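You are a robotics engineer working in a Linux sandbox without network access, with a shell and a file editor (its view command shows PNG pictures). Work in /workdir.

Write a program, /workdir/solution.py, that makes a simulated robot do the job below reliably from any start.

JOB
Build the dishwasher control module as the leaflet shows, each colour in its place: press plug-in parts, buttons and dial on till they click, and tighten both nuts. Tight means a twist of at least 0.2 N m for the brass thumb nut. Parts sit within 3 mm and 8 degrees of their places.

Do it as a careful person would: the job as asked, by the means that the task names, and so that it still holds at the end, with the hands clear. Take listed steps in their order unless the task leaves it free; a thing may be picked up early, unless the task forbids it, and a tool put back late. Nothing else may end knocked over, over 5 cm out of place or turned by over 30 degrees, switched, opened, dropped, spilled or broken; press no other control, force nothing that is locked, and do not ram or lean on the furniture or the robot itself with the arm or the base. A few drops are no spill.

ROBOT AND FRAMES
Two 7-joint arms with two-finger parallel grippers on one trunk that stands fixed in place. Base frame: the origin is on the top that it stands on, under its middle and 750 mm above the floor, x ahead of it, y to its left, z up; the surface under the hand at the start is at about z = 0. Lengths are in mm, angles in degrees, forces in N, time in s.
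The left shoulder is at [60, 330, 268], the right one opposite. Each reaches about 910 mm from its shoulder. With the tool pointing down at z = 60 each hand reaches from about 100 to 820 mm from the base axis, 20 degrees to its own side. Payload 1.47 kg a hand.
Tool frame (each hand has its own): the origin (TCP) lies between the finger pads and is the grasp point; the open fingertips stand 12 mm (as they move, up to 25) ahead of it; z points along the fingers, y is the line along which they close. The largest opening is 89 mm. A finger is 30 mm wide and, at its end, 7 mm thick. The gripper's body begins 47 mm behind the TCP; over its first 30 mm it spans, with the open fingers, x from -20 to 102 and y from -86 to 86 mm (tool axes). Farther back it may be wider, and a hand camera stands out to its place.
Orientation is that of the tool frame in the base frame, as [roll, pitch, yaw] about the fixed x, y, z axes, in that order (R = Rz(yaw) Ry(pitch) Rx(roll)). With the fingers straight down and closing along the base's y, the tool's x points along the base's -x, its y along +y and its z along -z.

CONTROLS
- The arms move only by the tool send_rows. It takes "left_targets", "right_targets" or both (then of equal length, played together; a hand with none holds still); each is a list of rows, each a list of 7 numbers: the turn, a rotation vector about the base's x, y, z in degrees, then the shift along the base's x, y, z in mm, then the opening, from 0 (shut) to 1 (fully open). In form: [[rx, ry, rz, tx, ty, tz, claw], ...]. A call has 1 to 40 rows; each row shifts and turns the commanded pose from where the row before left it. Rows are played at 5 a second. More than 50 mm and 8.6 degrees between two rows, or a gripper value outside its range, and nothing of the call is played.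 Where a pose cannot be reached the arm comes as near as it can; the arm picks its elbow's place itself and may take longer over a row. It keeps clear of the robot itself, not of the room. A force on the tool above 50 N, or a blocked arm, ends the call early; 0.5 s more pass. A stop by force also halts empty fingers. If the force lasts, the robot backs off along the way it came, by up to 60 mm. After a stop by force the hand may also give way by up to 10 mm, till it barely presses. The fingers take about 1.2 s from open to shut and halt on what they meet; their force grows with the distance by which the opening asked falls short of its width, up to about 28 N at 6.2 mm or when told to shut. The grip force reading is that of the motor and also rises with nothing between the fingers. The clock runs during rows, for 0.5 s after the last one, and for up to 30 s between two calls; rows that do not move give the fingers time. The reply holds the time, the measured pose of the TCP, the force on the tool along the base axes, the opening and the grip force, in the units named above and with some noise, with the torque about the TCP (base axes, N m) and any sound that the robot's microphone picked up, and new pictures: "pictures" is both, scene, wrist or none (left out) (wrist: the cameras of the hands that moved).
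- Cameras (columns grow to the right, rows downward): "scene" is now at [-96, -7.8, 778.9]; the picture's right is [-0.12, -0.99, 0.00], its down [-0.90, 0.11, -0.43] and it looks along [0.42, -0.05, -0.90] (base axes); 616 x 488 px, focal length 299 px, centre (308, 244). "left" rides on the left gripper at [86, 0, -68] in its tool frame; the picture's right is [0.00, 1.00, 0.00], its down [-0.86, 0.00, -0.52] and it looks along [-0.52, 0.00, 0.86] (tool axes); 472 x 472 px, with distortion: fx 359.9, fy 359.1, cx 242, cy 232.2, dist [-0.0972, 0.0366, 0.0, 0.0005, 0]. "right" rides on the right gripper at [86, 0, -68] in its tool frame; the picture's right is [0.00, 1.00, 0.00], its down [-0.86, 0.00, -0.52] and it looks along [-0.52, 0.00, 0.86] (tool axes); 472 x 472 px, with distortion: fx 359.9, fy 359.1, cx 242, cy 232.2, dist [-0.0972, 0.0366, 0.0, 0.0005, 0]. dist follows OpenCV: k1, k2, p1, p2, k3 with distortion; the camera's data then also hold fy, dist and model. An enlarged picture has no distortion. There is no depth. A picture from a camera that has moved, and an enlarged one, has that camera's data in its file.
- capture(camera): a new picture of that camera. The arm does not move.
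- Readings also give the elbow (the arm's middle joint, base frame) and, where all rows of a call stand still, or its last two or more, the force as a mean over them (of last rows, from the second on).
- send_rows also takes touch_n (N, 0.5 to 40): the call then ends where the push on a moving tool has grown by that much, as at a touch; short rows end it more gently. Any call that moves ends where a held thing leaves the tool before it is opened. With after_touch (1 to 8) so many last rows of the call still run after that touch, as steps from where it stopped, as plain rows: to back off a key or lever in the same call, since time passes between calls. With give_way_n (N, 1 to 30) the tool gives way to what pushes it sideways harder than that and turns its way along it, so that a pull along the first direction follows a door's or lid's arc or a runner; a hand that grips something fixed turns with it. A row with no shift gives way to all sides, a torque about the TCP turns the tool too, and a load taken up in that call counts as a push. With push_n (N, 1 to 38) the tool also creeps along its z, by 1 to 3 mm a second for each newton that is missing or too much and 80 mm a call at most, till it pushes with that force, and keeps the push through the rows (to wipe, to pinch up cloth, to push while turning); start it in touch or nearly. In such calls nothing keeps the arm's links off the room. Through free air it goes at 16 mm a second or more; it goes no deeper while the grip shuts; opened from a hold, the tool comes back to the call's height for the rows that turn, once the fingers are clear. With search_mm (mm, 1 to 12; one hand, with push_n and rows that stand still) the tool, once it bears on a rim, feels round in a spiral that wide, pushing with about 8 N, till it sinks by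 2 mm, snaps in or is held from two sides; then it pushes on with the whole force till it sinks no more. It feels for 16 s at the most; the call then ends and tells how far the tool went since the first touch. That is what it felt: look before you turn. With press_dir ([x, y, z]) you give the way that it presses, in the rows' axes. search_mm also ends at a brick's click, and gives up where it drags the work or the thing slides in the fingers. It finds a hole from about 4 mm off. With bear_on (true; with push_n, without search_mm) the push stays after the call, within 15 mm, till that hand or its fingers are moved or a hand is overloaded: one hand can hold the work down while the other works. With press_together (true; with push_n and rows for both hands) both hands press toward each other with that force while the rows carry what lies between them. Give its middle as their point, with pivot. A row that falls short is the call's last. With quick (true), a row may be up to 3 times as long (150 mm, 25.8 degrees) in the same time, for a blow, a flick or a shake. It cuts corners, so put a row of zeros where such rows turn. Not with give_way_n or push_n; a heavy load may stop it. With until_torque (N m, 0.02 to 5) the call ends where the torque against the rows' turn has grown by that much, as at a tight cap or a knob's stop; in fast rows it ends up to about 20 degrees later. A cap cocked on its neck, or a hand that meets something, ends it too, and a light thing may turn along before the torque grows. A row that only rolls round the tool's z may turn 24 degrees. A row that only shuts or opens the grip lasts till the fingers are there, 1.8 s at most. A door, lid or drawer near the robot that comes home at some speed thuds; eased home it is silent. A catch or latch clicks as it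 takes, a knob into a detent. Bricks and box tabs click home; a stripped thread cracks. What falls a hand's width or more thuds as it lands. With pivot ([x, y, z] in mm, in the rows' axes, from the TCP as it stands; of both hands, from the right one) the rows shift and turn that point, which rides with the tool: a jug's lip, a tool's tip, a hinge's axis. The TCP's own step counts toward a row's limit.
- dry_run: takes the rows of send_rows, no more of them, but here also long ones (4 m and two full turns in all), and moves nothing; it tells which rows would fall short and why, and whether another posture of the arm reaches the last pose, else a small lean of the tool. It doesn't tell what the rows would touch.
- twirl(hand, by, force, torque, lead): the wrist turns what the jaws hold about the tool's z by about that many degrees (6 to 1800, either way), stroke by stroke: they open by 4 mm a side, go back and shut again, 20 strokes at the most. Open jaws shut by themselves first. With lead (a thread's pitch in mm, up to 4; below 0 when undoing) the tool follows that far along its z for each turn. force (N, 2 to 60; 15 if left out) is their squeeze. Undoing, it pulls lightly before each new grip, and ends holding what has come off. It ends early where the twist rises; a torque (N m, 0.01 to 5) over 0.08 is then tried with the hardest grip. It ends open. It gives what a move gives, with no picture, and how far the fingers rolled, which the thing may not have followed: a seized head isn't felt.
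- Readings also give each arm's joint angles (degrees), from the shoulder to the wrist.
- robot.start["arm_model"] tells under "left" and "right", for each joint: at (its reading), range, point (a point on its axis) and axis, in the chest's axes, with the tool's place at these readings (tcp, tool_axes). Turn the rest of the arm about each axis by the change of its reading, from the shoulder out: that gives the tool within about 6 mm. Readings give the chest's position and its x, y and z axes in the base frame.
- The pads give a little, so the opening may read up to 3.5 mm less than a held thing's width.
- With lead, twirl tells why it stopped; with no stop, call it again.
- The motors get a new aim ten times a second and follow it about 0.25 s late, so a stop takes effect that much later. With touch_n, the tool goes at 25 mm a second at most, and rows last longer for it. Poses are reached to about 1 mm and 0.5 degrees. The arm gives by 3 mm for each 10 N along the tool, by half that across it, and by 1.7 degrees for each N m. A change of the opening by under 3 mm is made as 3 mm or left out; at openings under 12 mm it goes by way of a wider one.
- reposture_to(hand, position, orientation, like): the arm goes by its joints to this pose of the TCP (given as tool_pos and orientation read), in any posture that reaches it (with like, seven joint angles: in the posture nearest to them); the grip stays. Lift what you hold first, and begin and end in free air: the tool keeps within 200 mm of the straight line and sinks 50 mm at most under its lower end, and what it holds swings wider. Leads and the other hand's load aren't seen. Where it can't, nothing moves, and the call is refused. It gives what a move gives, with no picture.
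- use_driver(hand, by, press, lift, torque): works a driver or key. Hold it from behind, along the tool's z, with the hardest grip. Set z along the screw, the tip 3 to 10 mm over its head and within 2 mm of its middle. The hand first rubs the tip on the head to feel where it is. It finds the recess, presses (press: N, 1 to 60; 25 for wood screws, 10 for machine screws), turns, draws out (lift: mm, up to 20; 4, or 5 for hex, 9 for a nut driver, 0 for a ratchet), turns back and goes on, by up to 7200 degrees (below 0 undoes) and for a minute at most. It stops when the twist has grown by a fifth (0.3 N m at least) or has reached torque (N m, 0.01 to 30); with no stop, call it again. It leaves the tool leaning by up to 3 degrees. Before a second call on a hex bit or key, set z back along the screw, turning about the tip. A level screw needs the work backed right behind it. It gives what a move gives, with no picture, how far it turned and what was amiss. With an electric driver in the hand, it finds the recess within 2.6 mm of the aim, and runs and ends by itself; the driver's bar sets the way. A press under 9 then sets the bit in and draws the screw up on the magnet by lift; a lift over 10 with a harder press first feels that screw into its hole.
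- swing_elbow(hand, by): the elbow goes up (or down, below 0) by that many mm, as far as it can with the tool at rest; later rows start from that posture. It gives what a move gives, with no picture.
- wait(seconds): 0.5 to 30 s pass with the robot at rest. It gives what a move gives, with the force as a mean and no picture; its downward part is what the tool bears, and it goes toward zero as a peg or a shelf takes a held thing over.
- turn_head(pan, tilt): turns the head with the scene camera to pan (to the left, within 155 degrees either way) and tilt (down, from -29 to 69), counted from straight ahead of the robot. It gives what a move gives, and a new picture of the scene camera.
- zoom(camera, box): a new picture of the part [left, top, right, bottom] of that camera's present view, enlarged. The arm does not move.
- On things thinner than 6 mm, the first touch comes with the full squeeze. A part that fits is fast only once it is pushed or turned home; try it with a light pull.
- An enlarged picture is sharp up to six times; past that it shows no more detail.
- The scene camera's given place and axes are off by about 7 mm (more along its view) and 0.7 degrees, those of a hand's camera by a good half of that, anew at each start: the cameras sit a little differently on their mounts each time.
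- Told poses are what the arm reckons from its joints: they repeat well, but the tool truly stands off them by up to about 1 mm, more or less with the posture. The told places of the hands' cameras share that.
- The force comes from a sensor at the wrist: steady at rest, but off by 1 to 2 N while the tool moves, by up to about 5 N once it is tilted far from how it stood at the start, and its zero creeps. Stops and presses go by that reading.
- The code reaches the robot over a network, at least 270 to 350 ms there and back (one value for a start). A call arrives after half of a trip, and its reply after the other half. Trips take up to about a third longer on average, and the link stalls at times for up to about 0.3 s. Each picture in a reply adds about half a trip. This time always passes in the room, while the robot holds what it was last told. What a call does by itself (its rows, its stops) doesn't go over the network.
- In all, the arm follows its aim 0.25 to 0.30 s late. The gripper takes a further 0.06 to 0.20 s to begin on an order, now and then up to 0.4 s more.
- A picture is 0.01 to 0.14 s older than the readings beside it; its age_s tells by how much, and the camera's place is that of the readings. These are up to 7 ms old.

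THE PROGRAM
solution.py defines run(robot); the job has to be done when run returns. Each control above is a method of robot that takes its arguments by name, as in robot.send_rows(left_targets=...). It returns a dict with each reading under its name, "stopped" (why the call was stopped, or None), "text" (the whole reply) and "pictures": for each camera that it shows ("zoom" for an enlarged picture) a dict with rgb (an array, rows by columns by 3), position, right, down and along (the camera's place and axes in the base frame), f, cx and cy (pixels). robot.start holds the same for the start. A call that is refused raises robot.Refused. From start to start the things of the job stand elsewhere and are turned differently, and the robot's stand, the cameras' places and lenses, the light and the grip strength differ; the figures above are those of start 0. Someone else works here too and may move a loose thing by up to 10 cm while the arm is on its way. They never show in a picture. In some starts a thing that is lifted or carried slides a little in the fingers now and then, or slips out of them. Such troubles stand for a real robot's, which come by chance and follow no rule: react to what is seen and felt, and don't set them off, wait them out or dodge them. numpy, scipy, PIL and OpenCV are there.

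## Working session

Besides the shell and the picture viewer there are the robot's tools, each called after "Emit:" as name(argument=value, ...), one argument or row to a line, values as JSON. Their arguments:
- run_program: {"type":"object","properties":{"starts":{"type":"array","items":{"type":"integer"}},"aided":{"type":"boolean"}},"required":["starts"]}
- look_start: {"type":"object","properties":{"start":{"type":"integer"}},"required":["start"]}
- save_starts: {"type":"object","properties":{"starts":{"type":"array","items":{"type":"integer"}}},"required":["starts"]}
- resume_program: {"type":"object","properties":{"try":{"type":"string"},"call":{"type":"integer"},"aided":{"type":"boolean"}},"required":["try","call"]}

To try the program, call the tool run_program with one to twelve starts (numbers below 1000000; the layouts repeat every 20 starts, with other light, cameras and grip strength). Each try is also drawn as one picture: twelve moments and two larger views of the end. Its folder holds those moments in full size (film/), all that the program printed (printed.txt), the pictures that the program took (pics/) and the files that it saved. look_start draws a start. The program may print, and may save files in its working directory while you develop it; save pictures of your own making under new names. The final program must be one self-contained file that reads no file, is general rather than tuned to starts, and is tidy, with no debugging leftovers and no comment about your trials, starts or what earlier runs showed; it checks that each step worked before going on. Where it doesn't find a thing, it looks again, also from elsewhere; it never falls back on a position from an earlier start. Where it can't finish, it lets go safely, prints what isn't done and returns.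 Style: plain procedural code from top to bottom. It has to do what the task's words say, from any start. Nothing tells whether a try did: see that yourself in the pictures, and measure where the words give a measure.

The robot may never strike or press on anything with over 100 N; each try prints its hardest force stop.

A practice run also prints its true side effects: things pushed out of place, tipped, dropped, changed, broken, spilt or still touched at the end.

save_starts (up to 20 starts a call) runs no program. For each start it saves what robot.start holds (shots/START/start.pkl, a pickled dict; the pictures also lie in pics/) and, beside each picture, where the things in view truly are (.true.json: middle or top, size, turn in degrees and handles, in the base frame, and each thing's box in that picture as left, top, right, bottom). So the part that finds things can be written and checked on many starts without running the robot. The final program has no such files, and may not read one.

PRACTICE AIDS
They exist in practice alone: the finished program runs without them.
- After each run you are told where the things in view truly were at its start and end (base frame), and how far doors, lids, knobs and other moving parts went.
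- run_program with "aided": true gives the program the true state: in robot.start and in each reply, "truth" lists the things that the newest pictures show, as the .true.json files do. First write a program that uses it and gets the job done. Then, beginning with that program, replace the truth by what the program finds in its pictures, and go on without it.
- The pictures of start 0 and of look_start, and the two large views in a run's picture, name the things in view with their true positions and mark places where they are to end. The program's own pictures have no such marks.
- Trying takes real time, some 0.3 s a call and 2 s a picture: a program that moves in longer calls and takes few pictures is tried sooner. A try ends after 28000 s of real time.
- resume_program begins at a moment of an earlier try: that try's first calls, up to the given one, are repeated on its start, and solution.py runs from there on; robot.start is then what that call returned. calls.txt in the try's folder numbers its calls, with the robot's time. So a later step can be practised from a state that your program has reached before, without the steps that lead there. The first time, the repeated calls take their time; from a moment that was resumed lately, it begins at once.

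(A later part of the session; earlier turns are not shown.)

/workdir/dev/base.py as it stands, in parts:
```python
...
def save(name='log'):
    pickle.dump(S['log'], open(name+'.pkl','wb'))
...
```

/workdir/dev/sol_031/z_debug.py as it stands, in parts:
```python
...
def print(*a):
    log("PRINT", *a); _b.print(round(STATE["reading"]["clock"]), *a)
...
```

Emit:
run_program(
  starts=[121,122,123,126,128,129,130,132,133,135,138,139],
)

```text
start 121: the program ran to its end; ended at 1612 s after 779 calls; force stops 0; side effects: none; picture: runs/031_start121/film.png
truly, at the start (base frame, mm): control housing middle [258.0, -117.0, 30.0], turned -17.0 degrees; green circuit board middle [222.0, 297.0, 30.0], turned -89.0 degrees; control fascia middle [269.0, -463.0, 29.0], turned -93.0 degrees; plug-in relay middle [356.0, 473.0, 8.0], turned 46.0 degrees; plug-in relay middle [318.0, 352.0, 19.0], turned -89.0 degrees; plug-in relay middle [312.0, 288.0, 16.0], turned 79.0 degrees; round board fuse middle [321.0, 248.0, 17.0], turned -89.0 degrees; round board fuse middle [322.0, 196.0, 17.0], turned -89.0 degrees; timer display middle [365.0, 397.0, 19.0], turned -89.0 degrees; board buzzer middle [367.0, 331.0, 17.0], turned -89.0 degrees; white coding plug middle [370.0, 193.0, 17.0], turned -89.0 degrees; blue coding plug middle [349.0, 272.0, 14.0], turned 61.0 degrees; yellow coding plug middle [369.0, 237.0, 17.0], turned -89.0 degrees; brass thumb nut middle [420.0, -376.0, 16.0], turned -93.0 degrees; brass thumb nut middle [384.0, -455.0, 16.0], turned -9.0 degrees; green button cap middle [409.0, -299.0, 7.0], turned 47.0 degrees
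truly, at the end (base frame, mm): control housing middle [257.0, -117.0, 30.0], turned -16.0 degrees; green circuit board middle [257.0, -116.0, 40.0], turned -17.0 degrees; control fascia middle [257.0, -116.0, 45.0], turned -16.0 degrees; plug-in relay middle [200.0, -56.0, 33.0], turned 164.0 degrees; plug-in relay middle [232.0, -65.0, 33.0], turned 163.0 degrees; round board fuse middle [213.0, -103.0, 31.0], turned -136.0 degrees; round board fuse middle [184.0, -95.0, 31.0], turned -134.0 degrees; timer display middle [285.0, -169.0, 33.0], turned 164.0 degrees; board buzzer middle [303.0, -130.0, 31.0], turned -150.0 degrees; white coding plug middle [299.0, -85.0, 31.0], turned 163.0 degrees; blue coding plug middle [324.0, -93.0, 31.0], turned 163.0 degrees; yellow coding plug middle [349.0, -100.0, 31.0], turned -16.0 degrees; brass thumb nut middle [156.0, -77.0, 57.0], turned -22.0 degrees; brass thumb nut middle [363.0, -138.0, 57.0], turned 120.0 degrees; blue button cap middle [158.0, -131.0, 57.0], turned 106.0 degrees; white button cap middle [185.0, -139.0, 57.0], turned -49.0 degrees
The module is built.

start 122: the program ran to its end; ended at 1783 s after 935 calls; force stops 0; side effects: none; picture: runs/031_start122/film.png
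truly, at the start (base frame, mm): control housing middle [247.0, -158.0, 30.0], turned -175.0 degrees; green circuit board middle [251.0, 290.0, 30.0], turned -90.0 degrees; control fascia middle [274.0, -471.0, 29.0], turned -93.0 degrees; plug-in relay middle [349.0, 394.0, 19.0], turned -90.0 degrees; plug-in relay middle [397.0, 359.0, 16.0], turned -48.0 degrees; plug-in relay middle [356.0, 282.0, 16.0], turned -155.0 degrees; round board fuse middle [349.0, 238.0, 17.0], turned -90.0 degrees; round board fuse middle [365.0, 173.0, 14.0], turned 161.0 degrees; timer display middle [321.0, 477.0, 11.0], turned -83.0 degrees; board buzzer middle [397.0, 320.0, 17.0], turned -90.0 degrees; white coding plug middle [397.0, 182.0, 17.0], turned -90.0 degrees; blue coding plug middle [475.0, 312.0, 6.0], turned 163.0 degrees; yellow coding plug middle [397.0, 226.0, 17.0], turned -90.0 degrees; brass thumb nut middle [425.0, -432.0, 16.0], turned 85.0 degrees; brass thumb nut middle [426.0, -479.0, 16.0], turned 0.0 degrees; blue button cap middle [375.0, -556.0, 15.0], turned -93.0 degrees
truly, at the end (base frame, mm): control housing middle [273.0, -131.0, 30.0], turned 177.0 degrees; green circuit board middle [272.0, -130.0, 40.0], turned 177.0 degrees; control fascia middle [273.0, -131.0, 45.0], turned 177.0 degrees; round board fuse middle [348.0, -134.0, 31.0], turned -138.0 degrees; round board fuse middle [318.0, -132.0, 31.0], turned 173.0 degrees; timer display middle [232.0, -86.0, 33.0], turned 177.0 degrees; board buzzer middle [224.0, -128.0, 31.0], turned 57.0 degrees; blue coding plug middle [212.0, -169.0, 31.0], turned 177.0 degrees; yellow coding plug middle [186.0, -168.0, 31.0], turned 177.0 degrees; brass thumb nut middle [380.0, -146.0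, 57.0], turned -43.0 degrees; brass thumb nut middle [165.0, -136.0, 57.0], turned 68.0 degrees; blue button cap middle [364.0, -92.0, 57.0], turned -21.0 degrees; white button cap middle [336.0, -91.0, 57.0], turned 154.0 degrees; red button cap middle [308.0, -90.0, 57.0], turned 35.0 degrees; green button cap middle [280.0, -89.0, 57.0], turned -108.0 degrees; cycle dial middle [182.0, -84.0, 60.0], turned 9.0 degrees
The module is built.

start 123: the program ran to its end; ended at 2068 s after 1017 calls; force stops 0; side effects: none; picture: runs/031_start123/film.png
truly, at the start (base frame, mm): control housing middle [218.0, -85.0, 30.0], turned -93.0 degrees; green circuit board middle [251.0, 290.0, 30.0], turned -90.0 degrees; control fascia middle [259.0, -455.0, 29.0], turned -90.0 degrees; plug-in relay middle [314.0, 463.0, 8.0], turned 164.0 degrees; plug-in relay middle [349.0, 342.0, 19.0], turned -90.0 degrees; plug-in relay middle [477.0, 303.0, 8.0], turned -97.0 degrees; round board fuse middle [333.0, 252.0, 14.0], turned 28.0 degrees; round board fuse middle [371.0, 198.0, 14.0], turned 118.0 degrees; timer display middle [386.0, 381.0, 19.0], turned 83.0 degrees; board buzzer middle [397.0, 320.0, 17.0], turned -90.0 degrees; white coding plug middle [379.0, 173.0, 14.0], turned -178.0 degrees; yellow coding plug middle [346.0, 171.0, 14.0], turned -162.0 degrees; brass thumb nut middle [428.0, -231.0, 8.0], turned 119.0 degrees; brass thumb nut middle [404.0, -329.0, 16.0], turned -87.0 degrees; cycle dial middle [403.0, -555.0, 17.0], turned -90.0 degrees; control module leaflet middle [576.0, -42.0, 133.0], turned -90.0 degrees
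truly, at the end (base frame, mm): control housing middle [226.0, -75.0, 30.0], turned -93.0 degrees; green circuit board middle [226.0, -74.0, 40.0], turned -93.0 degrees; control fascia middle [225.0, -74.0, 45.0], turned -93.0 degrees; timer display middle [181.0, -114.0, 33.0], turned -94.0 degrees; brass thumb nut middle [242.0, 33.0, 57.0], turned 144.0 degrees; brass thumb nut middle [230.0, -183.0, 57.0], turned -62.0 degrees; blue button cap middle [189.0, 18.0, 57.0], turned -89.0 degrees; white button cap middle [187.0, -10.0, 57.0], turned -26.0 degrees; red button cap middle [186.0, -38.0, 57.0], turned 89.0 degrees; green button cap middle [184.0, -66.0, 57.0], turned -73.0 degrees; cycle dial middle [178.0, -164.0, 60.0], turned -48.0 degrees; fascia parts board middle [305.0, -455.0, 6.0], turned -90.0 degrees
truly, parts that move: spray bottle trigger turns from 0 (shut) to 20 (open) degrees: -0 at the start, -0 to -0 on the way, -0 at the end
Setback: the relay isn't where it was
Setback: the left hand didn't get where it was sent
Setback: the left hand didn't get where it was sent
Setback: the left hand didn't get where it was sent
The module is built.

start 126: the program ran to its end; ended at 1900 s after 929 calls; force stops 0; side effects: none; picture: runs/031_start126/film.png
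truly, at the start (base frame, mm): control housing middle [251.0, -55.0, 30.0], turned -18.0 degrees; green circuit board middle [251.0, 290.0, 30.0], turned -90.0 degrees; control fascia middle [260.0, -461.0, 29.0], turned -88.0 degrees; plug-in relay middle [386.0, 468.0, 8.0], turned 170.0 degrees; plug-in relay middle [349.0, 342.0, 19.0], turned -90.0 degrees; plug-in relay middle [349.0, 290.0, 19.0], turned -90.0 degrees; round board fuse middle [376.0, 256.0, 14.0], turned 5.0 degrees; round board fuse middle [367.0, 196.0, 14.0], turned 77.0 degrees; timer display middle [356.0, 402.0, 19.0], turned -147.0 degrees; board buzzer middle [397.0, 320.0, 17.0], turned -90.0 degrees; white coding plug middle [397.0, 182.0, 17.0], turned -90.0 degrees; blue coding plug middle [468.0, 289.0, 6.0], turned 95.0 degrees; yellow coding plug middle [397.0, 226.0, 17.0], turned -90.0 degrees; brass thumb nut middle [372.0, -252.0, 8.0], turned -78.0 degrees; control module leaflet middle [552.0, -65.0, 133.0], turned -93.0 degrees; spray bottle middle [578.0, -360.0, 135.0], turned 12.0 degrees
truly, at the end (base frame, mm): control housing middle [250.0, -56.0, 30.0], turned -18.0 degrees; green circuit board middle [250.0, -55.0, 40.0], turned -18.0 degrees; control fascia middle [250.0, -55.0, 45.0], turned -18.0 degrees; plug-in relay middle [259.0, -14.0, 33.0], turned 162.0 degrees; plug-in relay middle [194.0, 7.0, 33.0], turned 162.0 degrees; plug-in relay middle [227.0, -4.0, 33.0], turned 162.0 degrees; round board fuse middle [178.0, -32.0, 31.0], turned -44.0 degrees; round board fuse middle [206.0, -41.0, 31.0], turned -10.0 degrees; timer display middle [277.0, -108.0, 33.0], turned 162.0 degrees; board buzzer middle [296.0, -70.0, 31.0], turned -155.0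 degrees; white coding plug middle [293.0, -25.0, 31.0], turned 163.0 degrees; blue coding plug middle [318.0, -33.0, 31.0], turned -18.0 degrees; yellow coding plug middle [343.0, -41.0, 31.0], turned 162.0 degrees; brass thumb nut middle [356.0, -80.0, 57.0], turned -91.0 degrees; brass thumb nut middle [151.0, -13.0, 57.0], turned 81.0 degrees; green button cap middle [231.0, -93.0, 57.0], turned -16.0 degrees
truly, parts that move: spray bottle trigger turns from 0 (shut) to 20 (open) degrees: -0 at the start, -0 to -0 on the way, -0 at the end
Setback: the fuse slipped out of the fingers
Setback: the fingers didn't get hold of the display
Setback: the display slipped out of the fingers
The module is built.

start 128: the program ran to its end; ended at 1757 s after 883 calls; force stops 0; side effects: none; picture: runs/031_start128/film.png
truly, at the start (base frame, mm): control housing middle [273.0, -106.0, 30.0], turned -14.0 degrees; green circuit board middle [251.0, 290.0, 30.0], turned -90.0 degrees; control fascia middle [268.0, -472.0, 29.0], turned -98.0 degrees; plug-in relay middle [374.0, 414.0, 16.0], turned 1.0 degrees; plug-in relay middle [349.0, 342.0, 19.0], turned -90.0 degrees; plug-in relay middle [349.0, 290.0, 19.0], turned -90.0 degrees; round board fuse middle [349.0, 238.0, 17.0], turned -90.0 degrees; round board fuse middle [349.0, 186.0, 17.0], turned -90.0 degrees; timer display middle [374.0, 483.0, 11.0], turned -103.0 degrees; board buzzer middle [397.0, 320.0, 17.0], turned -90.0 degrees; white coding plug middle [397.0, 182.0, 17.0], turned -90.0 degrees; blue coding plug middle [480.0, 266.0, 6.0], turned -169.0 degrees; yellow coding plug middle [397.0, 226.0, 17.0], turned -90.0 degrees; brass thumb nut middle [427.0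, -263.0, 8.0], turned -24.0 degrees; brass thumb nut middle [385.0, -472.0, 16.0], turned -110.0 degrees; blue button cap middle [363.0, -563.0, 15.0], turned -98.0 degrees
truly, at the end (base frame, mm): control housing middle [273.0, -106.0, 30.0], turned -14.0 degrees; green circuit board middle [273.0, -106.0, 40.0], turned -14.0 degrees; control fascia middle [272.0, -106.0, 45.0], turned -14.0 degrees; timer display middle [303.0, -157.0, 33.0], turned 167.0 degrees; brass thumb nut middle [380.0, -123.0, 57.0], turned -102.0 degrees; brass thumb nut middle [171.0, -70.0, 57.0], turned 18.0 degrees; blue button cap middle [175.0, -125.0, 57.0], turned -6.0 degrees; white button cap middle [202.0, -132.0, 57.0], turned -132.0 degrees; red button cap middle [230.0, -139.0, 57.0], turned 10.0 degrees; green button cap middle [257.0, -145.0, 57.0], turned -76.0 degrees; cycle dial middle [352.0, -169.0, 60.0], turned -37.0 degrees; fascia parts board middle [314.0, -478.0, 6.0], turned -98.0 degrees
Setback: the blue plug slipped out of the fingers
Setback: the yellow plug slipped out of the fingers
Setback: the red cap slipped out of the fingers
The module is built.

start 129: the program ran to its end; ended at 1795 s after 911 calls; force stops 0; side effects: none; picture: runs/031_start129/film.png
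truly, at the start (base frame, mm): control housing middle [182.0, -88.0, 30.0], turned -75.0 degrees; green circuit board middle [201.0, 340.0, 30.0], turned -90.0 degrees; control fascia middle [233.0, -412.0, 29.0], turned -87.0 degrees; plug-in relay middle [441.0, 312.0, 8.0], turned -167.0 degrees; timer display middle [370.0, 532.0, 11.0], turned 130.0 degrees; yellow coding plug middle [357.0, 261.0, 14.0], turned -67.0 degrees; brass thumb nut middle [384.0, -330.0, 16.0], turned 42.0 degrees; brass thumb nut middle [375.0, -201.0, 8.0], turned 22.0 degrees; cycle dial middle [382.0, -505.0, 17.0], turned -87.0 degrees; control module leaflet middle [536.0, -5.0, 133.0], turned -88.0 degrees; spray bottle trigger middle [505.0, -308.0, 225.0], turned to -0.0 degrees (shut 0.0, open 20.0); dish sponge middle [592.0, 322.0, 16.0]; spray bottle middle [536.0, -289.0, 135.0], turned 31.0 degrees; relay parts board middle [255.0, 340.0, 6.0], turned -90.0 degrees
truly, at the end (base frame, mm): control housing middle [194.0, -65.0, 30.0], turned -75.0 degrees; green circuit board middle [194.0, -65.0, 40.0], turned -75.0 degrees; control fascia middle [194.0, -64.0, 45.0], turned -75.0 degrees; timer display middle [164.0, -116.0, 33.0], turned 105.0 degrees; brass thumb nut middle [231.0, -166.0, 57.0], turned 111.0 degrees; brass thumb nut middle [177.0, 42.0, 57.0], turned 139.0 degrees; blue button cap middle [130.0, 12.0, 57.0], turned 32.0 degrees; white button cap middle [138.0, -15.0, 57.0], turned 4.0 degrees; cycle dial middle [177.0, -164.0, 60.0], turned -12.0 degrees; fascia parts board middle [279.0, -410.0, 6.0], turned -87.0 degrees
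truly, parts that move: spray bottle trigger turns from 0 (shut) to 20 (open) degrees: -0 at the start, -0 to -0 on the way, -0 at the end; pizza box left lid wing turns from 90 (shut) to 0 (open) degrees: 0 at the start, 0 to 0 on the way, 0 at the end; pizza box left front ear turns from 90 (shut) to 0 (open) degrees: -0 at the start, -0 to -0 on the way, -0 at the end; pizza box lid turns from 90 (shut) to 0 (open) degrees: 0 at the start, 0 to 0 on the way, 0 at the end
The module is built.

start 130: the program ran to its end; ended at 1718 s after 836 calls; force stops 0; side effects: none; picture: runs/031_start130/film.png
truly, at the start (base frame, mm): control housing middle [257.0, -97.0, 30.0], turned 133.0 degrees; green circuit board middle [251.0, 290.0, 30.0], turned -90.0 degrees; control fascia middle [259.0, -455.0, 29.0], turned -90.0 degrees; plug-in relay middle [406.0, 396.0, 16.0], turned 110.0 degrees; plug-in relay middle [349.0, 342.0, 19.0], turned -90.0 degrees; plug-in relay middle [533.0, 291.0, 8.0], turned 78.0 degrees; round board fuse middle [354.0, 175.0, 14.0], turned 78.0 degrees; board buzzer middle [397.0, 320.0, 17.0], turned -90.0 degrees; white coding plug middle [401.0, 173.0, 14.0], turned -2.0 degrees; blue coding plug middle [471.0, 318.0, 6.0], turned 74.0 degrees; yellow coding plug middle [397.0, 226.0, 17.0], turned -90.0 degrees; brass thumb nut middle [405.0, -359.0, 16.0], turned -90.0 degrees; brass thumb nut middle [405.0, -421.0, 16.0], turned -90.0 degrees; green button cap middle [424.0, -298.0, 7.0], turned -77.0 degrees; cycle dial middle [408.0, -568.0, 17.0], turned -95.0 degrees; control module leaflet middle [591.0, -53.0, 133.0], turned -94.0 degrees
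truly, at the end (base frame, mm): control housing middle [258.0, -97.0, 30.0], turned 133.0 degrees; green circuit board middle [257.0, -97.0, 40.0], turned 133.0 degrees; control fascia middle [258.0, -97.0, 45.0], turned 133.0 degrees; plug-in relay middle [275.0, -178.0, 33.0], turned -47.0 degrees; plug-in relay middle [252.0, -153.0, 33.0], turned -47.0 degrees; timer display middle [260.0, -37.0, 33.0], turned 133.0 degrees; brass thumb nut middle [176.0, -25.0, 57.0], turned -37.0 degrees; brass thumb nut middle [324.0, -183.0, 57.0], turned -64.0 degrees; blue button cap middle [349.0, -134.0, 57.0], turned -33.0 degrees; white button cap middle [330.0, -114.0, 57.0], turned -160.0 degrees; red button cap middle [311.0, -93.0, 57.0], turned -18.0 degrees; green button cap middle [292.0, -72.0, 57.0], turned -34.0 degrees; cycle dial middle [226.0, -1.0, 60.0], turned 8.0 degrees; fascia parts board middle [305.0, -455.0, 6.0], turned -90.0 degrees
truly, parts that move: spray bottle trigger turns from 0 (shut) to 20 (open) degrees: -0 at the start, -0 to -0 on the way, -0 at the end
The module is built.

start 132: the program ran to its end; ended at 1879 s after 917 calls; force stops 0; side effects: none; picture: runs/031_start132/film.png
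truly, at the start (base frame, mm): control housing middle [221.0, -87.0, 30.0], turned 155.0 degrees; green circuit board middle [251.0, 290.0, 30.0], turned -90.0 degrees; control fascia middle [282.0, -467.0, 29.0], turned -91.0 degrees; plug-in relay middle [379.0, 480.0, 8.0], turned 139.0 degrees; plug-in relay middle [309.0, 510.0, 8.0], turned -162.0 degrees; plug-in relay middle [444.0, 308.0, 8.0], turned -169.0 degrees; round board fuse middle [349.0, 238.0, 17.0], turned -90.0 degrees; round board fuse middle [371.0, 211.0, 14.0], turned 161.0 degrees; timer display middle [306.0, 451.0, 11.0], turned -3.0 degrees; board buzzer middle [397.0, 320.0, 17.0], turned -90.0 degrees; white coding plug middle [393.0, 173.0, 14.0], turned 134.0 degrees; blue coding plug middle [509.0, 259.0, 6.0], turned -154.0 degrees; yellow coding plug middle [397.0, 226.0, 17.0], turned -90.0 degrees; brass thumb nut middle [430.0, -373.0, 16.0], turned -91.0 degrees; brass thumb nut middle [429.0, -435.0, 16.0], turned -91.0 degrees; blue button cap middle [387.0, -547.0, 15.0], turned -91.0 degrees
truly, at the end (base frame, mm): control housing middle [221.0, -87.0, 30.0], turned 155.0 degrees; green circuit board middle [221.0, -86.0, 40.0], turned 155.0 degrees; control fascia middle [221.0, -86.0, 45.0], turned 155.0 degrees; plug-in relay middle [237.0, -140.0, 33.0], turned 154.0 degrees; plug-in relay middle [268.0, -155.0, 33.0], turned -25.0 degrees; round board fuse middle [289.0, -118.0, 31.0], turned -131.0 degrees; round board fuse middle [262.0, -106.0, 31.0], turned 5.0 degrees; timer display middle [201.0, -30.0, 33.0], turned -25.0 degrees; board buzzer middle [177.0, -65.0, 31.0], turned -161.0 degrees; white coding plug middle [174.0, -110.0, 31.0], turned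 -26.0 degrees; blue coding plug middle [150.0, -99.0, 31.0], turned 154.0 degrees; yellow coding plug middle [127.0, -88.0, 31.0], turned 154.0 degrees; brass thumb nut middle [314.0, -142.0, 57.0], turned -69.0 degrees; brass thumb nut middle [119.0, -50.0, 57.0], turned -67.0 degrees; blue button cap middle [320.0, -86.0, 57.0], turned -12.0 degrees; white button cap middle [295.0, -74.0, 57.0], turned -58.0 degrees
truly, parts that move: spray bottle trigger turns from 0 (shut) to 20 (open) degrees: -0 at the start, -0 to -0 on the way, -0 at the end
Setback: the relay slipped out of the fingers
The module is built.

start 133: the program ran to its end; ended at 1779 s after 879 calls; force stops 0; side effects: none; picture: runs/031_start133/film.png
truly, at the start (base frame, mm): control housing middle [211.0, -96.0, 30.0], turned 81.0 degrees; green circuit board middle [251.0, 290.0, 30.0], turned -90.0 degrees; control fascia middle [285.0, -461.0, 29.0], turned -88.0 degrees; plug-in relay middle [361.0, 476.0, 8.0], turned 36.0 degrees; plug-in relay middle [349.0, 342.0, 19.0], turned -90.0 degrees; plug-in relay middle [511.0, 318.0, 8.0], turned -95.0 degrees; round board fuse middle [349.0, 238.0, 17.0], turned -90.0 degrees; round board fuse middle [390.0, 186.0, 14.0], turned 116.0 degrees; timer display middle [397.0, 386.0, 19.0], turned -90.0 degrees; board buzzer middle [397.0, 320.0, 17.0], turned -90.0 degrees; white coding plug middle [418.0, 180.0, 14.0], turned -172.0 degrees; blue coding plug middle [513.0, 263.0, 6.0], turned -26.0 degrees; yellow coding plug middle [397.0, 226.0, 17.0], turned -90.0 degrees; brass thumb nut middle [428.0, -237.0, 8.0], turned -157.0 degrees; brass thumb nut middle [423.0, -283.0, 8.0], turned -1.0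 degrees; cycle dial middle [432.0, -556.0, 17.0], turned -88.0 degrees
truly, at the end (base frame, mm): control housing middle [230.0, -85.0, 30.0], turned 80.0 degrees; green circuit board middle [230.0, -85.0, 40.0], turned 81.0 degrees; control fascia middle [230.0, -86.0, 45.0], turned 81.0 degrees; timer display middle [279.0, -50.0, 33.0], turned -99.0 degrees; brass thumb nut middle [202.0, -190.0, 57.0], turned 174.0 degrees; brass thumb nut middle [238.0, 23.0, 57.0], turned 74.0 degrees; blue button cap middle [257.0, -180.0, 57.0], turned -17.0 degrees; white button cap middle [262.0, -153.0, 57.0], turned 116.0 degrees; red button cap middle [266.0, -125.0, 57.0], turned -37.0 degrees; green button cap middle [271.0, -97.0, 57.0], turned -134.0 degrees; cycle dial middle [287.0, -1.0, 60.0], turned -4.0 degrees; fascia parts board middle [331.0, -460.0, 6.0], turned -88.0 degrees
truly, parts that move: spray bottle trigger turns from 0 (shut) to 20 (open) degrees: -0 at the start, -0 to -0 on the way, -0 at the end
The module is built.

start 135: the program ran to its end; ended at 2285 s after 1212 calls; force stops 0; side effects: none; picture: runs/031_start135/film.png
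truly, at the start (base frame, mm): control housing middle [200.0, -141.0, 30.0], turned -170.0 degrees; green circuit board middle [201.0, 240.0, 30.0], turned -90.0 degrees; control fascia middle [209.0, -505.0, 29.0], turned -90.0 degrees; plug-in relay middle [319.0, 428.0, 8.0], turned -160.0 degrees; plug-in relay middle [300.0, 303.0, 16.0], turned 56.0 degrees; plug-in relay middle [299.0, 240.0, 19.0], turned -90.0 degrees; round board fuse middle [335.0, 202.0, 14.0], turned 178.0 degrees; timer display middle [347.0, 336.0, 19.0], turned -90.0 degrees; board buzzer middle [347.0, 270.0, 17.0], turned -90.0 degrees; white coding plug middle [319.0, 163.0, 14.0], turned -173.0 degrees; blue coding plug middle [421.0, 257.0, 6.0], turned 83.0 degrees; yellow coding plug middle [347.0, 176.0, 17.0], turned -90.0 degrees; brass thumb nut middle [353.0, -286.0, 8.0], turned 36.0 degrees; brass thumb nut middle [363.0, -431.0, 16.0], turned -178.0 degrees; white button cap middle [315.0, -427.0, 15.0], turned -90.0 degrees; red button cap middle [310.0, -630.0, 15.0], turned -84.0 degrees
truly, at the end (base frame, mm): control housing middle [208.0, -106.0, 30.0], turned 179.0 degrees; green circuit board middle [209.0, -105.0, 40.0], turned 179.0 degrees; control fascia middle [209.0, -105.0, 45.0], turned 179.0 degrees; plug-in relay middle [212.0, -147.0, 33.0], turned -1.0 degrees; plug-in relay middle [246.0, -147.0, 33.0], turned -1.0 degrees; plug-in relay middle [280.0, -148.0, 33.0], turned 180.0 degrees; round board fuse middle [285.0, -106.0, 31.0], turned -133.0 degrees; round board fuse middle [255.0, -106.0, 31.0], turned 14.0 degrees; timer display middle [167.0, -62.0, 33.0], turned 179.0 degrees; white coding plug middle [176.0, -146.0, 31.0],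 turned 1.0 degrees; blue coding plug middle [150.0, -146.0, 31.0], turned -2.0 degrees; yellow coding plug middle [124.0, -146.0, 31.0], turned 179.0 degrees; brass thumb nut middle [100.0, -114.0, 57.0], turned -26.0 degrees; brass thumb nut middle [316.0, -117.0, 57.0], turned -126.0 degrees; blue button cap middle [299.0, -64.0, 57.0], turned 102.0 degrees; white button cap middle [271.0, -64.0, 57.0], turned -16.0 degrees
Setback: the board didn't go down over the studs
Setback: the fingers didn't get hold of the relay
The module is built.

start 138: the program ran to its end; ended at 2040 s after 1008 calls; force stops 0; side effects: none; picture: runs/031_start138/film.png
truly, at the start (base frame, mm): control housing middle [283.0, -121.0, 30.0], turned 5.0 degrees; green circuit board middle [251.0, 290.0, 30.0], turned -90.0 degrees; control fascia middle [259.0, -455.0, 29.0], turned -90.0 degrees; plug-in relay middle [352.0, 466.0, 8.0], turned -90.0 degrees; plug-in relay middle [378.0, 504.0, 8.0], turned -173.0 degrees; plug-in relay middle [410.0, 276.0, 16.0], turned 64.0 degrees; timer display middle [306.0, 474.0, 11.0], turned 78.0 degrees; board buzzer middle [397.0, 320.0, 17.0], turned -90.0 degrees; blue coding plug middle [521.0, 278.0, 6.0], turned 155.0 degrees; green button cap middle [432.0, -247.0, 7.0], turned 33.0 degrees; control module leaflet middle [573.0, 2.0, 133.0], turned -96.0 degrees; relay parts board middle [305.0, 290.0, 6.0], turned -90.0 degrees; dish sponge middle [636.0, 315.0, 16.0]; spray bottle middle [588.0, -332.0, 135.0], turned 10.0 degrees
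truly, at the end (base frame, mm): control housing middle [283.0, -121.0, 30.0], turned 5.0 degrees; green circuit board middle [282.0, -121.0, 40.0], turned 5.0 degrees; control fascia middle [282.0, -121.0, 45.0], turned 5.0 degrees; timer display middle [327.0, -160.0, 33.0], turned -174.0 degrees; brass thumb nut middle [389.0, -101.0, 57.0], turned 24.0 degrees; white button cap middle [224.0, -169.0, 57.0], turned -164.0 degrees; red button cap middle [252.0, -166.0, 57.0], turned -111.0 degrees; green button cap middle [279.0, -164.0, 57.0], turned 172.0 degrees; cycle dial middle [377.0, -155.0, 60.0], turned -25.0 degrees; fascia parts board middle [305.0, -455.0, 6.0], turned -90.0 degrees
truly, parts that move: pizza box lid flap turns from 90 (shut) to 0 (open) degrees: 0 at the start, 0 to 0 on the way, 0 at the end; pizza box left side turns from 90 (shut) to 0 (open) degrees: 0 at the start, 0 to 0 on the way, 0 at the end
The module is built.

start 139: the program ran to its end; ended at 1717 s after 808 calls; force stops 0; side effects: none; picture: runs/031_start139/film.png
truly, at the start (base frame, mm): control housing middle [233.0, -89.0, 30.0], turned 131.0 degrees; green circuit board middle [251.0, 290.0, 30.0], turned -90.0 degrees; control fascia middle [259.0, -455.0, 29.0], turned -90.0 degrees; plug-in relay middle [374.0, 482.0, 8.0], turned 134.0 degrees; plug-in relay middle [349.0, 342.0, 19.0], turned -90.0 degrees; plug-in relay middle [349.0, 290.0, 19.0], turned -90.0 degrees; round board fuse middle [368.0, 256.0, 14.0], turned -61.0 degrees; round board fuse middle [349.0, 186.0, 17.0], turned -90.0 degrees; timer display middle [397.0, 386.0, 19.0], turned -90.0 degrees; board buzzer middle [397.0, 320.0, 17.0], turned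 -90.0 degrees; white coding plug middle [397.0, 182.0, 17.0], turned -90.0 degrees; blue coding plug middle [466.0, 270.0, 6.0], turned 10.0 degrees; yellow coding plug middle [417.0, 212.0, 14.0], turned 8.0 degrees; brass thumb nut middle [408.0, -473.0, 16.0], turned 40.0 degrees; brass thumb nut middle [420.0, -292.0, 8.0], turned -4.0 degrees; blue button cap middle [355.0, -549.0, 15.0], turned -11.0 degrees
truly, at the end (base frame, mm): control housing middle [233.0, -88.0, 30.0], turned 131.0 degrees; green circuit board middle [233.0, -89.0, 40.0], turned 131.0 degrees; control fascia middle [234.0, -88.0, 45.0], turned 131.0 degrees; plug-in relay middle [203.0, -119.0, 33.0], turned -49.0 degrees; plug-in relay middle [248.0, -171.0, 33.0], turned -50.0 degrees; timer display middle [237.0, -30.0, 33.0], turned 131.0 degrees; brass thumb nut middle [295.0, -177.0, 57.0], turned 74.0 degrees; brass thumb nut middle [155.0, -13.0, 57.0], turned 138.0 degrees; blue button cap middle [323.0, -130.0, 57.0], turned 57.0 degrees; white button cap middle [305.0, -109.0, 57.0], turned 117.0 degrees; red button cap middle [287.0, -88.0, 57.0], turned -20.0 degrees; green button cap middle [269.0, -66.0, 57.0], turned -102.0 degrees; cycle dial middle [205.0, 8.0, 60.0], turned -34.0 degrees; fascia parts board middle [305.0, -455.0, 6.0], turned -90.0 degrees
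The module is built.
```

```bash
cd /workdir; cmp solution.py dev/final_031.py && echo same; wc -l solution.py; ls runs | grep 031; ls runs/031_start121 runs/031_start121/film
```

```text
same
2096 solution.py
031_start121
031_start122
031_start123
031_start126
031_start128
031_start129
031_start130
031_start132
031_start133
031_start135
031_start138
031_start139
runs/031_start121:
calls.txt
film
film.png
pics
printed.txt
solution.py

runs/031_start121/film:
00_0s.png
01_39s.png
02_134s.png
03_190s.png
04_267s.png
05_375s.png
06_575s.png
07_793s.png
08_979s.png
09_1146s.png
10_1415s.png
11_1612s.png
```

View /workdir/runs/031_start121/film.png

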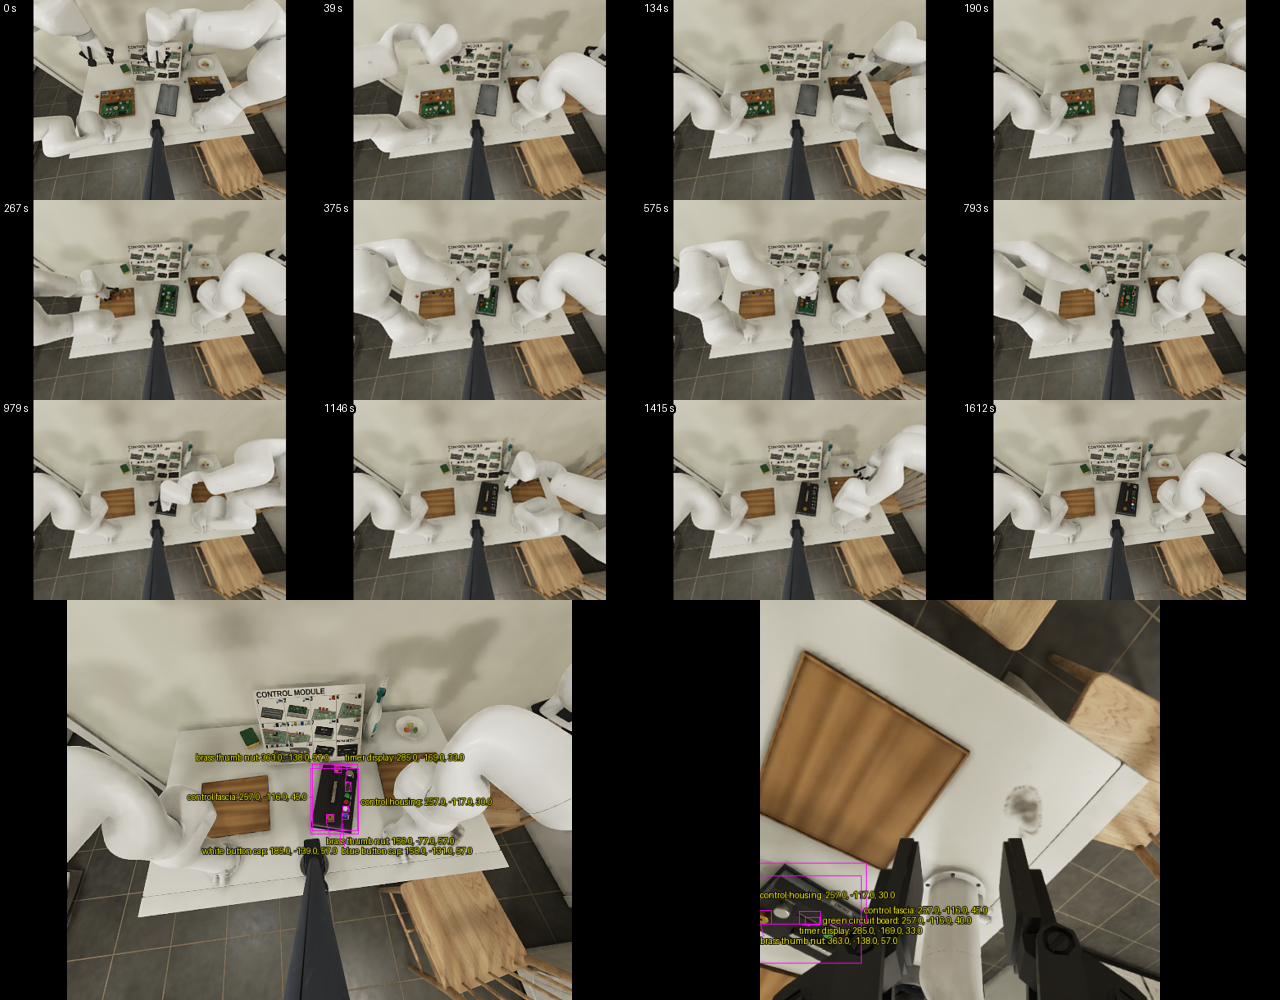

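```bash
cd /workdir; python3 -c "
from PIL import Image
import glob
for d in sorted(glob.glob('runs/031_*')):
    print(d, Image.open(d+'/film.png').size, [Image.open(f).size for f in sorted(glob.glob(d+'/film/*'))[-1:]], len(glob.glob(d+'/pics/*.png')))
"; tail -30 runs/031_start121/printed.txt; ls runs/031_start121/pics | tail -12
```

```text
runs/031_start121 (1280, 1000) [(640, 400)] 92
runs/031_start122 (1280, 1000) [(640, 400)] 111
runs/031_start123 (1280, 1000) [(640, 400)] 132
runs/031_start126 (1280, 1000) [(640, 400)] 187
runs/031_start128 (1280, 1000) [(640, 400)] 154
runs/031_start129 (1280, 1000) [(640, 400)] 113
runs/031_start130 (1280, 1000) [(640, 400)] 101
runs/031_start132 (1280, 1000) [(640, 400)] 121
runs/031_start133 (1280, 1000) [(640, 400)] 112
runs/031_start135 (1280, 1000) [(640, 400)] 151
runs/031_start138 (1280, 1000) [(640, 400)] 190
runs/031_start139 (1280, 1000) [(640, 400)] 109
The module is built.
774_zoom.json
774_zoom.png
787_zoom.json
787_zoom.png
797_zoom.json
797_zoom.png
809_zoom.json
809_zoom.png
819_zoom.json
819_zoom.png
830_zoom.json
830_zoom.png
```

```bash
cd /workdir; python3 - <<'E'
from PIL import Image, ImageDraw
import glob, os, re
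ds=sorted(glob.glob('runs/031_*'))
M=Image.new('RGB',(4*480,3*400))
for i,d in enumerate(ds):
    f=sorted(glob.glob(d+'/film/*'))[-1]
    im=Image.open(f).convert('RGB').crop((170,70,500,345)).resize((480,400),Image.LANCZOS)
    ImageDraw.Draw(im).text((4,4),d[-8:],fill=(255,0,0))
    M.paste(im,((i%4)*480,(i//4)*400))
M.save('/tmp/end031.png')
M=Image.new('RGB',(4*472,3*472))
for i,d in enumerate(ds):
    fs=sorted(glob.glob(d+'/pics/*.png'),key=lambda s:int(os.path.basename(s).split('_')[0]))
    im=Image.open(fs[-1]).convert('RGB').resize((472,472))
    ImageDraw.Draw(im).text((4,4),d[-8:]+' '+os.path.basename(fs[-1]),fill=(255,0,0))
    M.paste(im,((i%4)*472,(i//4)*472))
M.save('/tmp/last031.png')
E
for d in runs/031_*; do echo "== $d"; cat $d/printed.txt; done
```

```text
== runs/031_start121
The module is built.
== runs/031_start122
The module is built.
== runs/031_start123
Setback: the relay isn't where it was
Setback: the left hand didn't get where it was sent
Setback: the left hand didn't get where it was sent
Setback: the left hand didn't get where it was sent
The module is built.
== runs/031_start126
Setback: the fuse slipped out of the fingers
Setback: the fingers didn't get hold of the display
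Setback: the display slipped out of the fingers
The module is built.
== runs/031_start128
Setback: the blue plug slipped out of the fingers
Setback: the yellow plug slipped out of the fingers
Setback: the red cap slipped out of the fingers
The module is built.
== runs/031_start129
The module is built.
== runs/031_start130
The module is built.
== runs/031_start132
Setback: the relay slipped out of the fingers
The module is built.
== runs/031_start133
The module is built.
== runs/031_start135
Setback: the board didn't go down over the studs
Setback: the fingers didn't get hold of the relay
The module is built.
== runs/031_start138
The module is built.
== runs/031_start139
The module is built.
```

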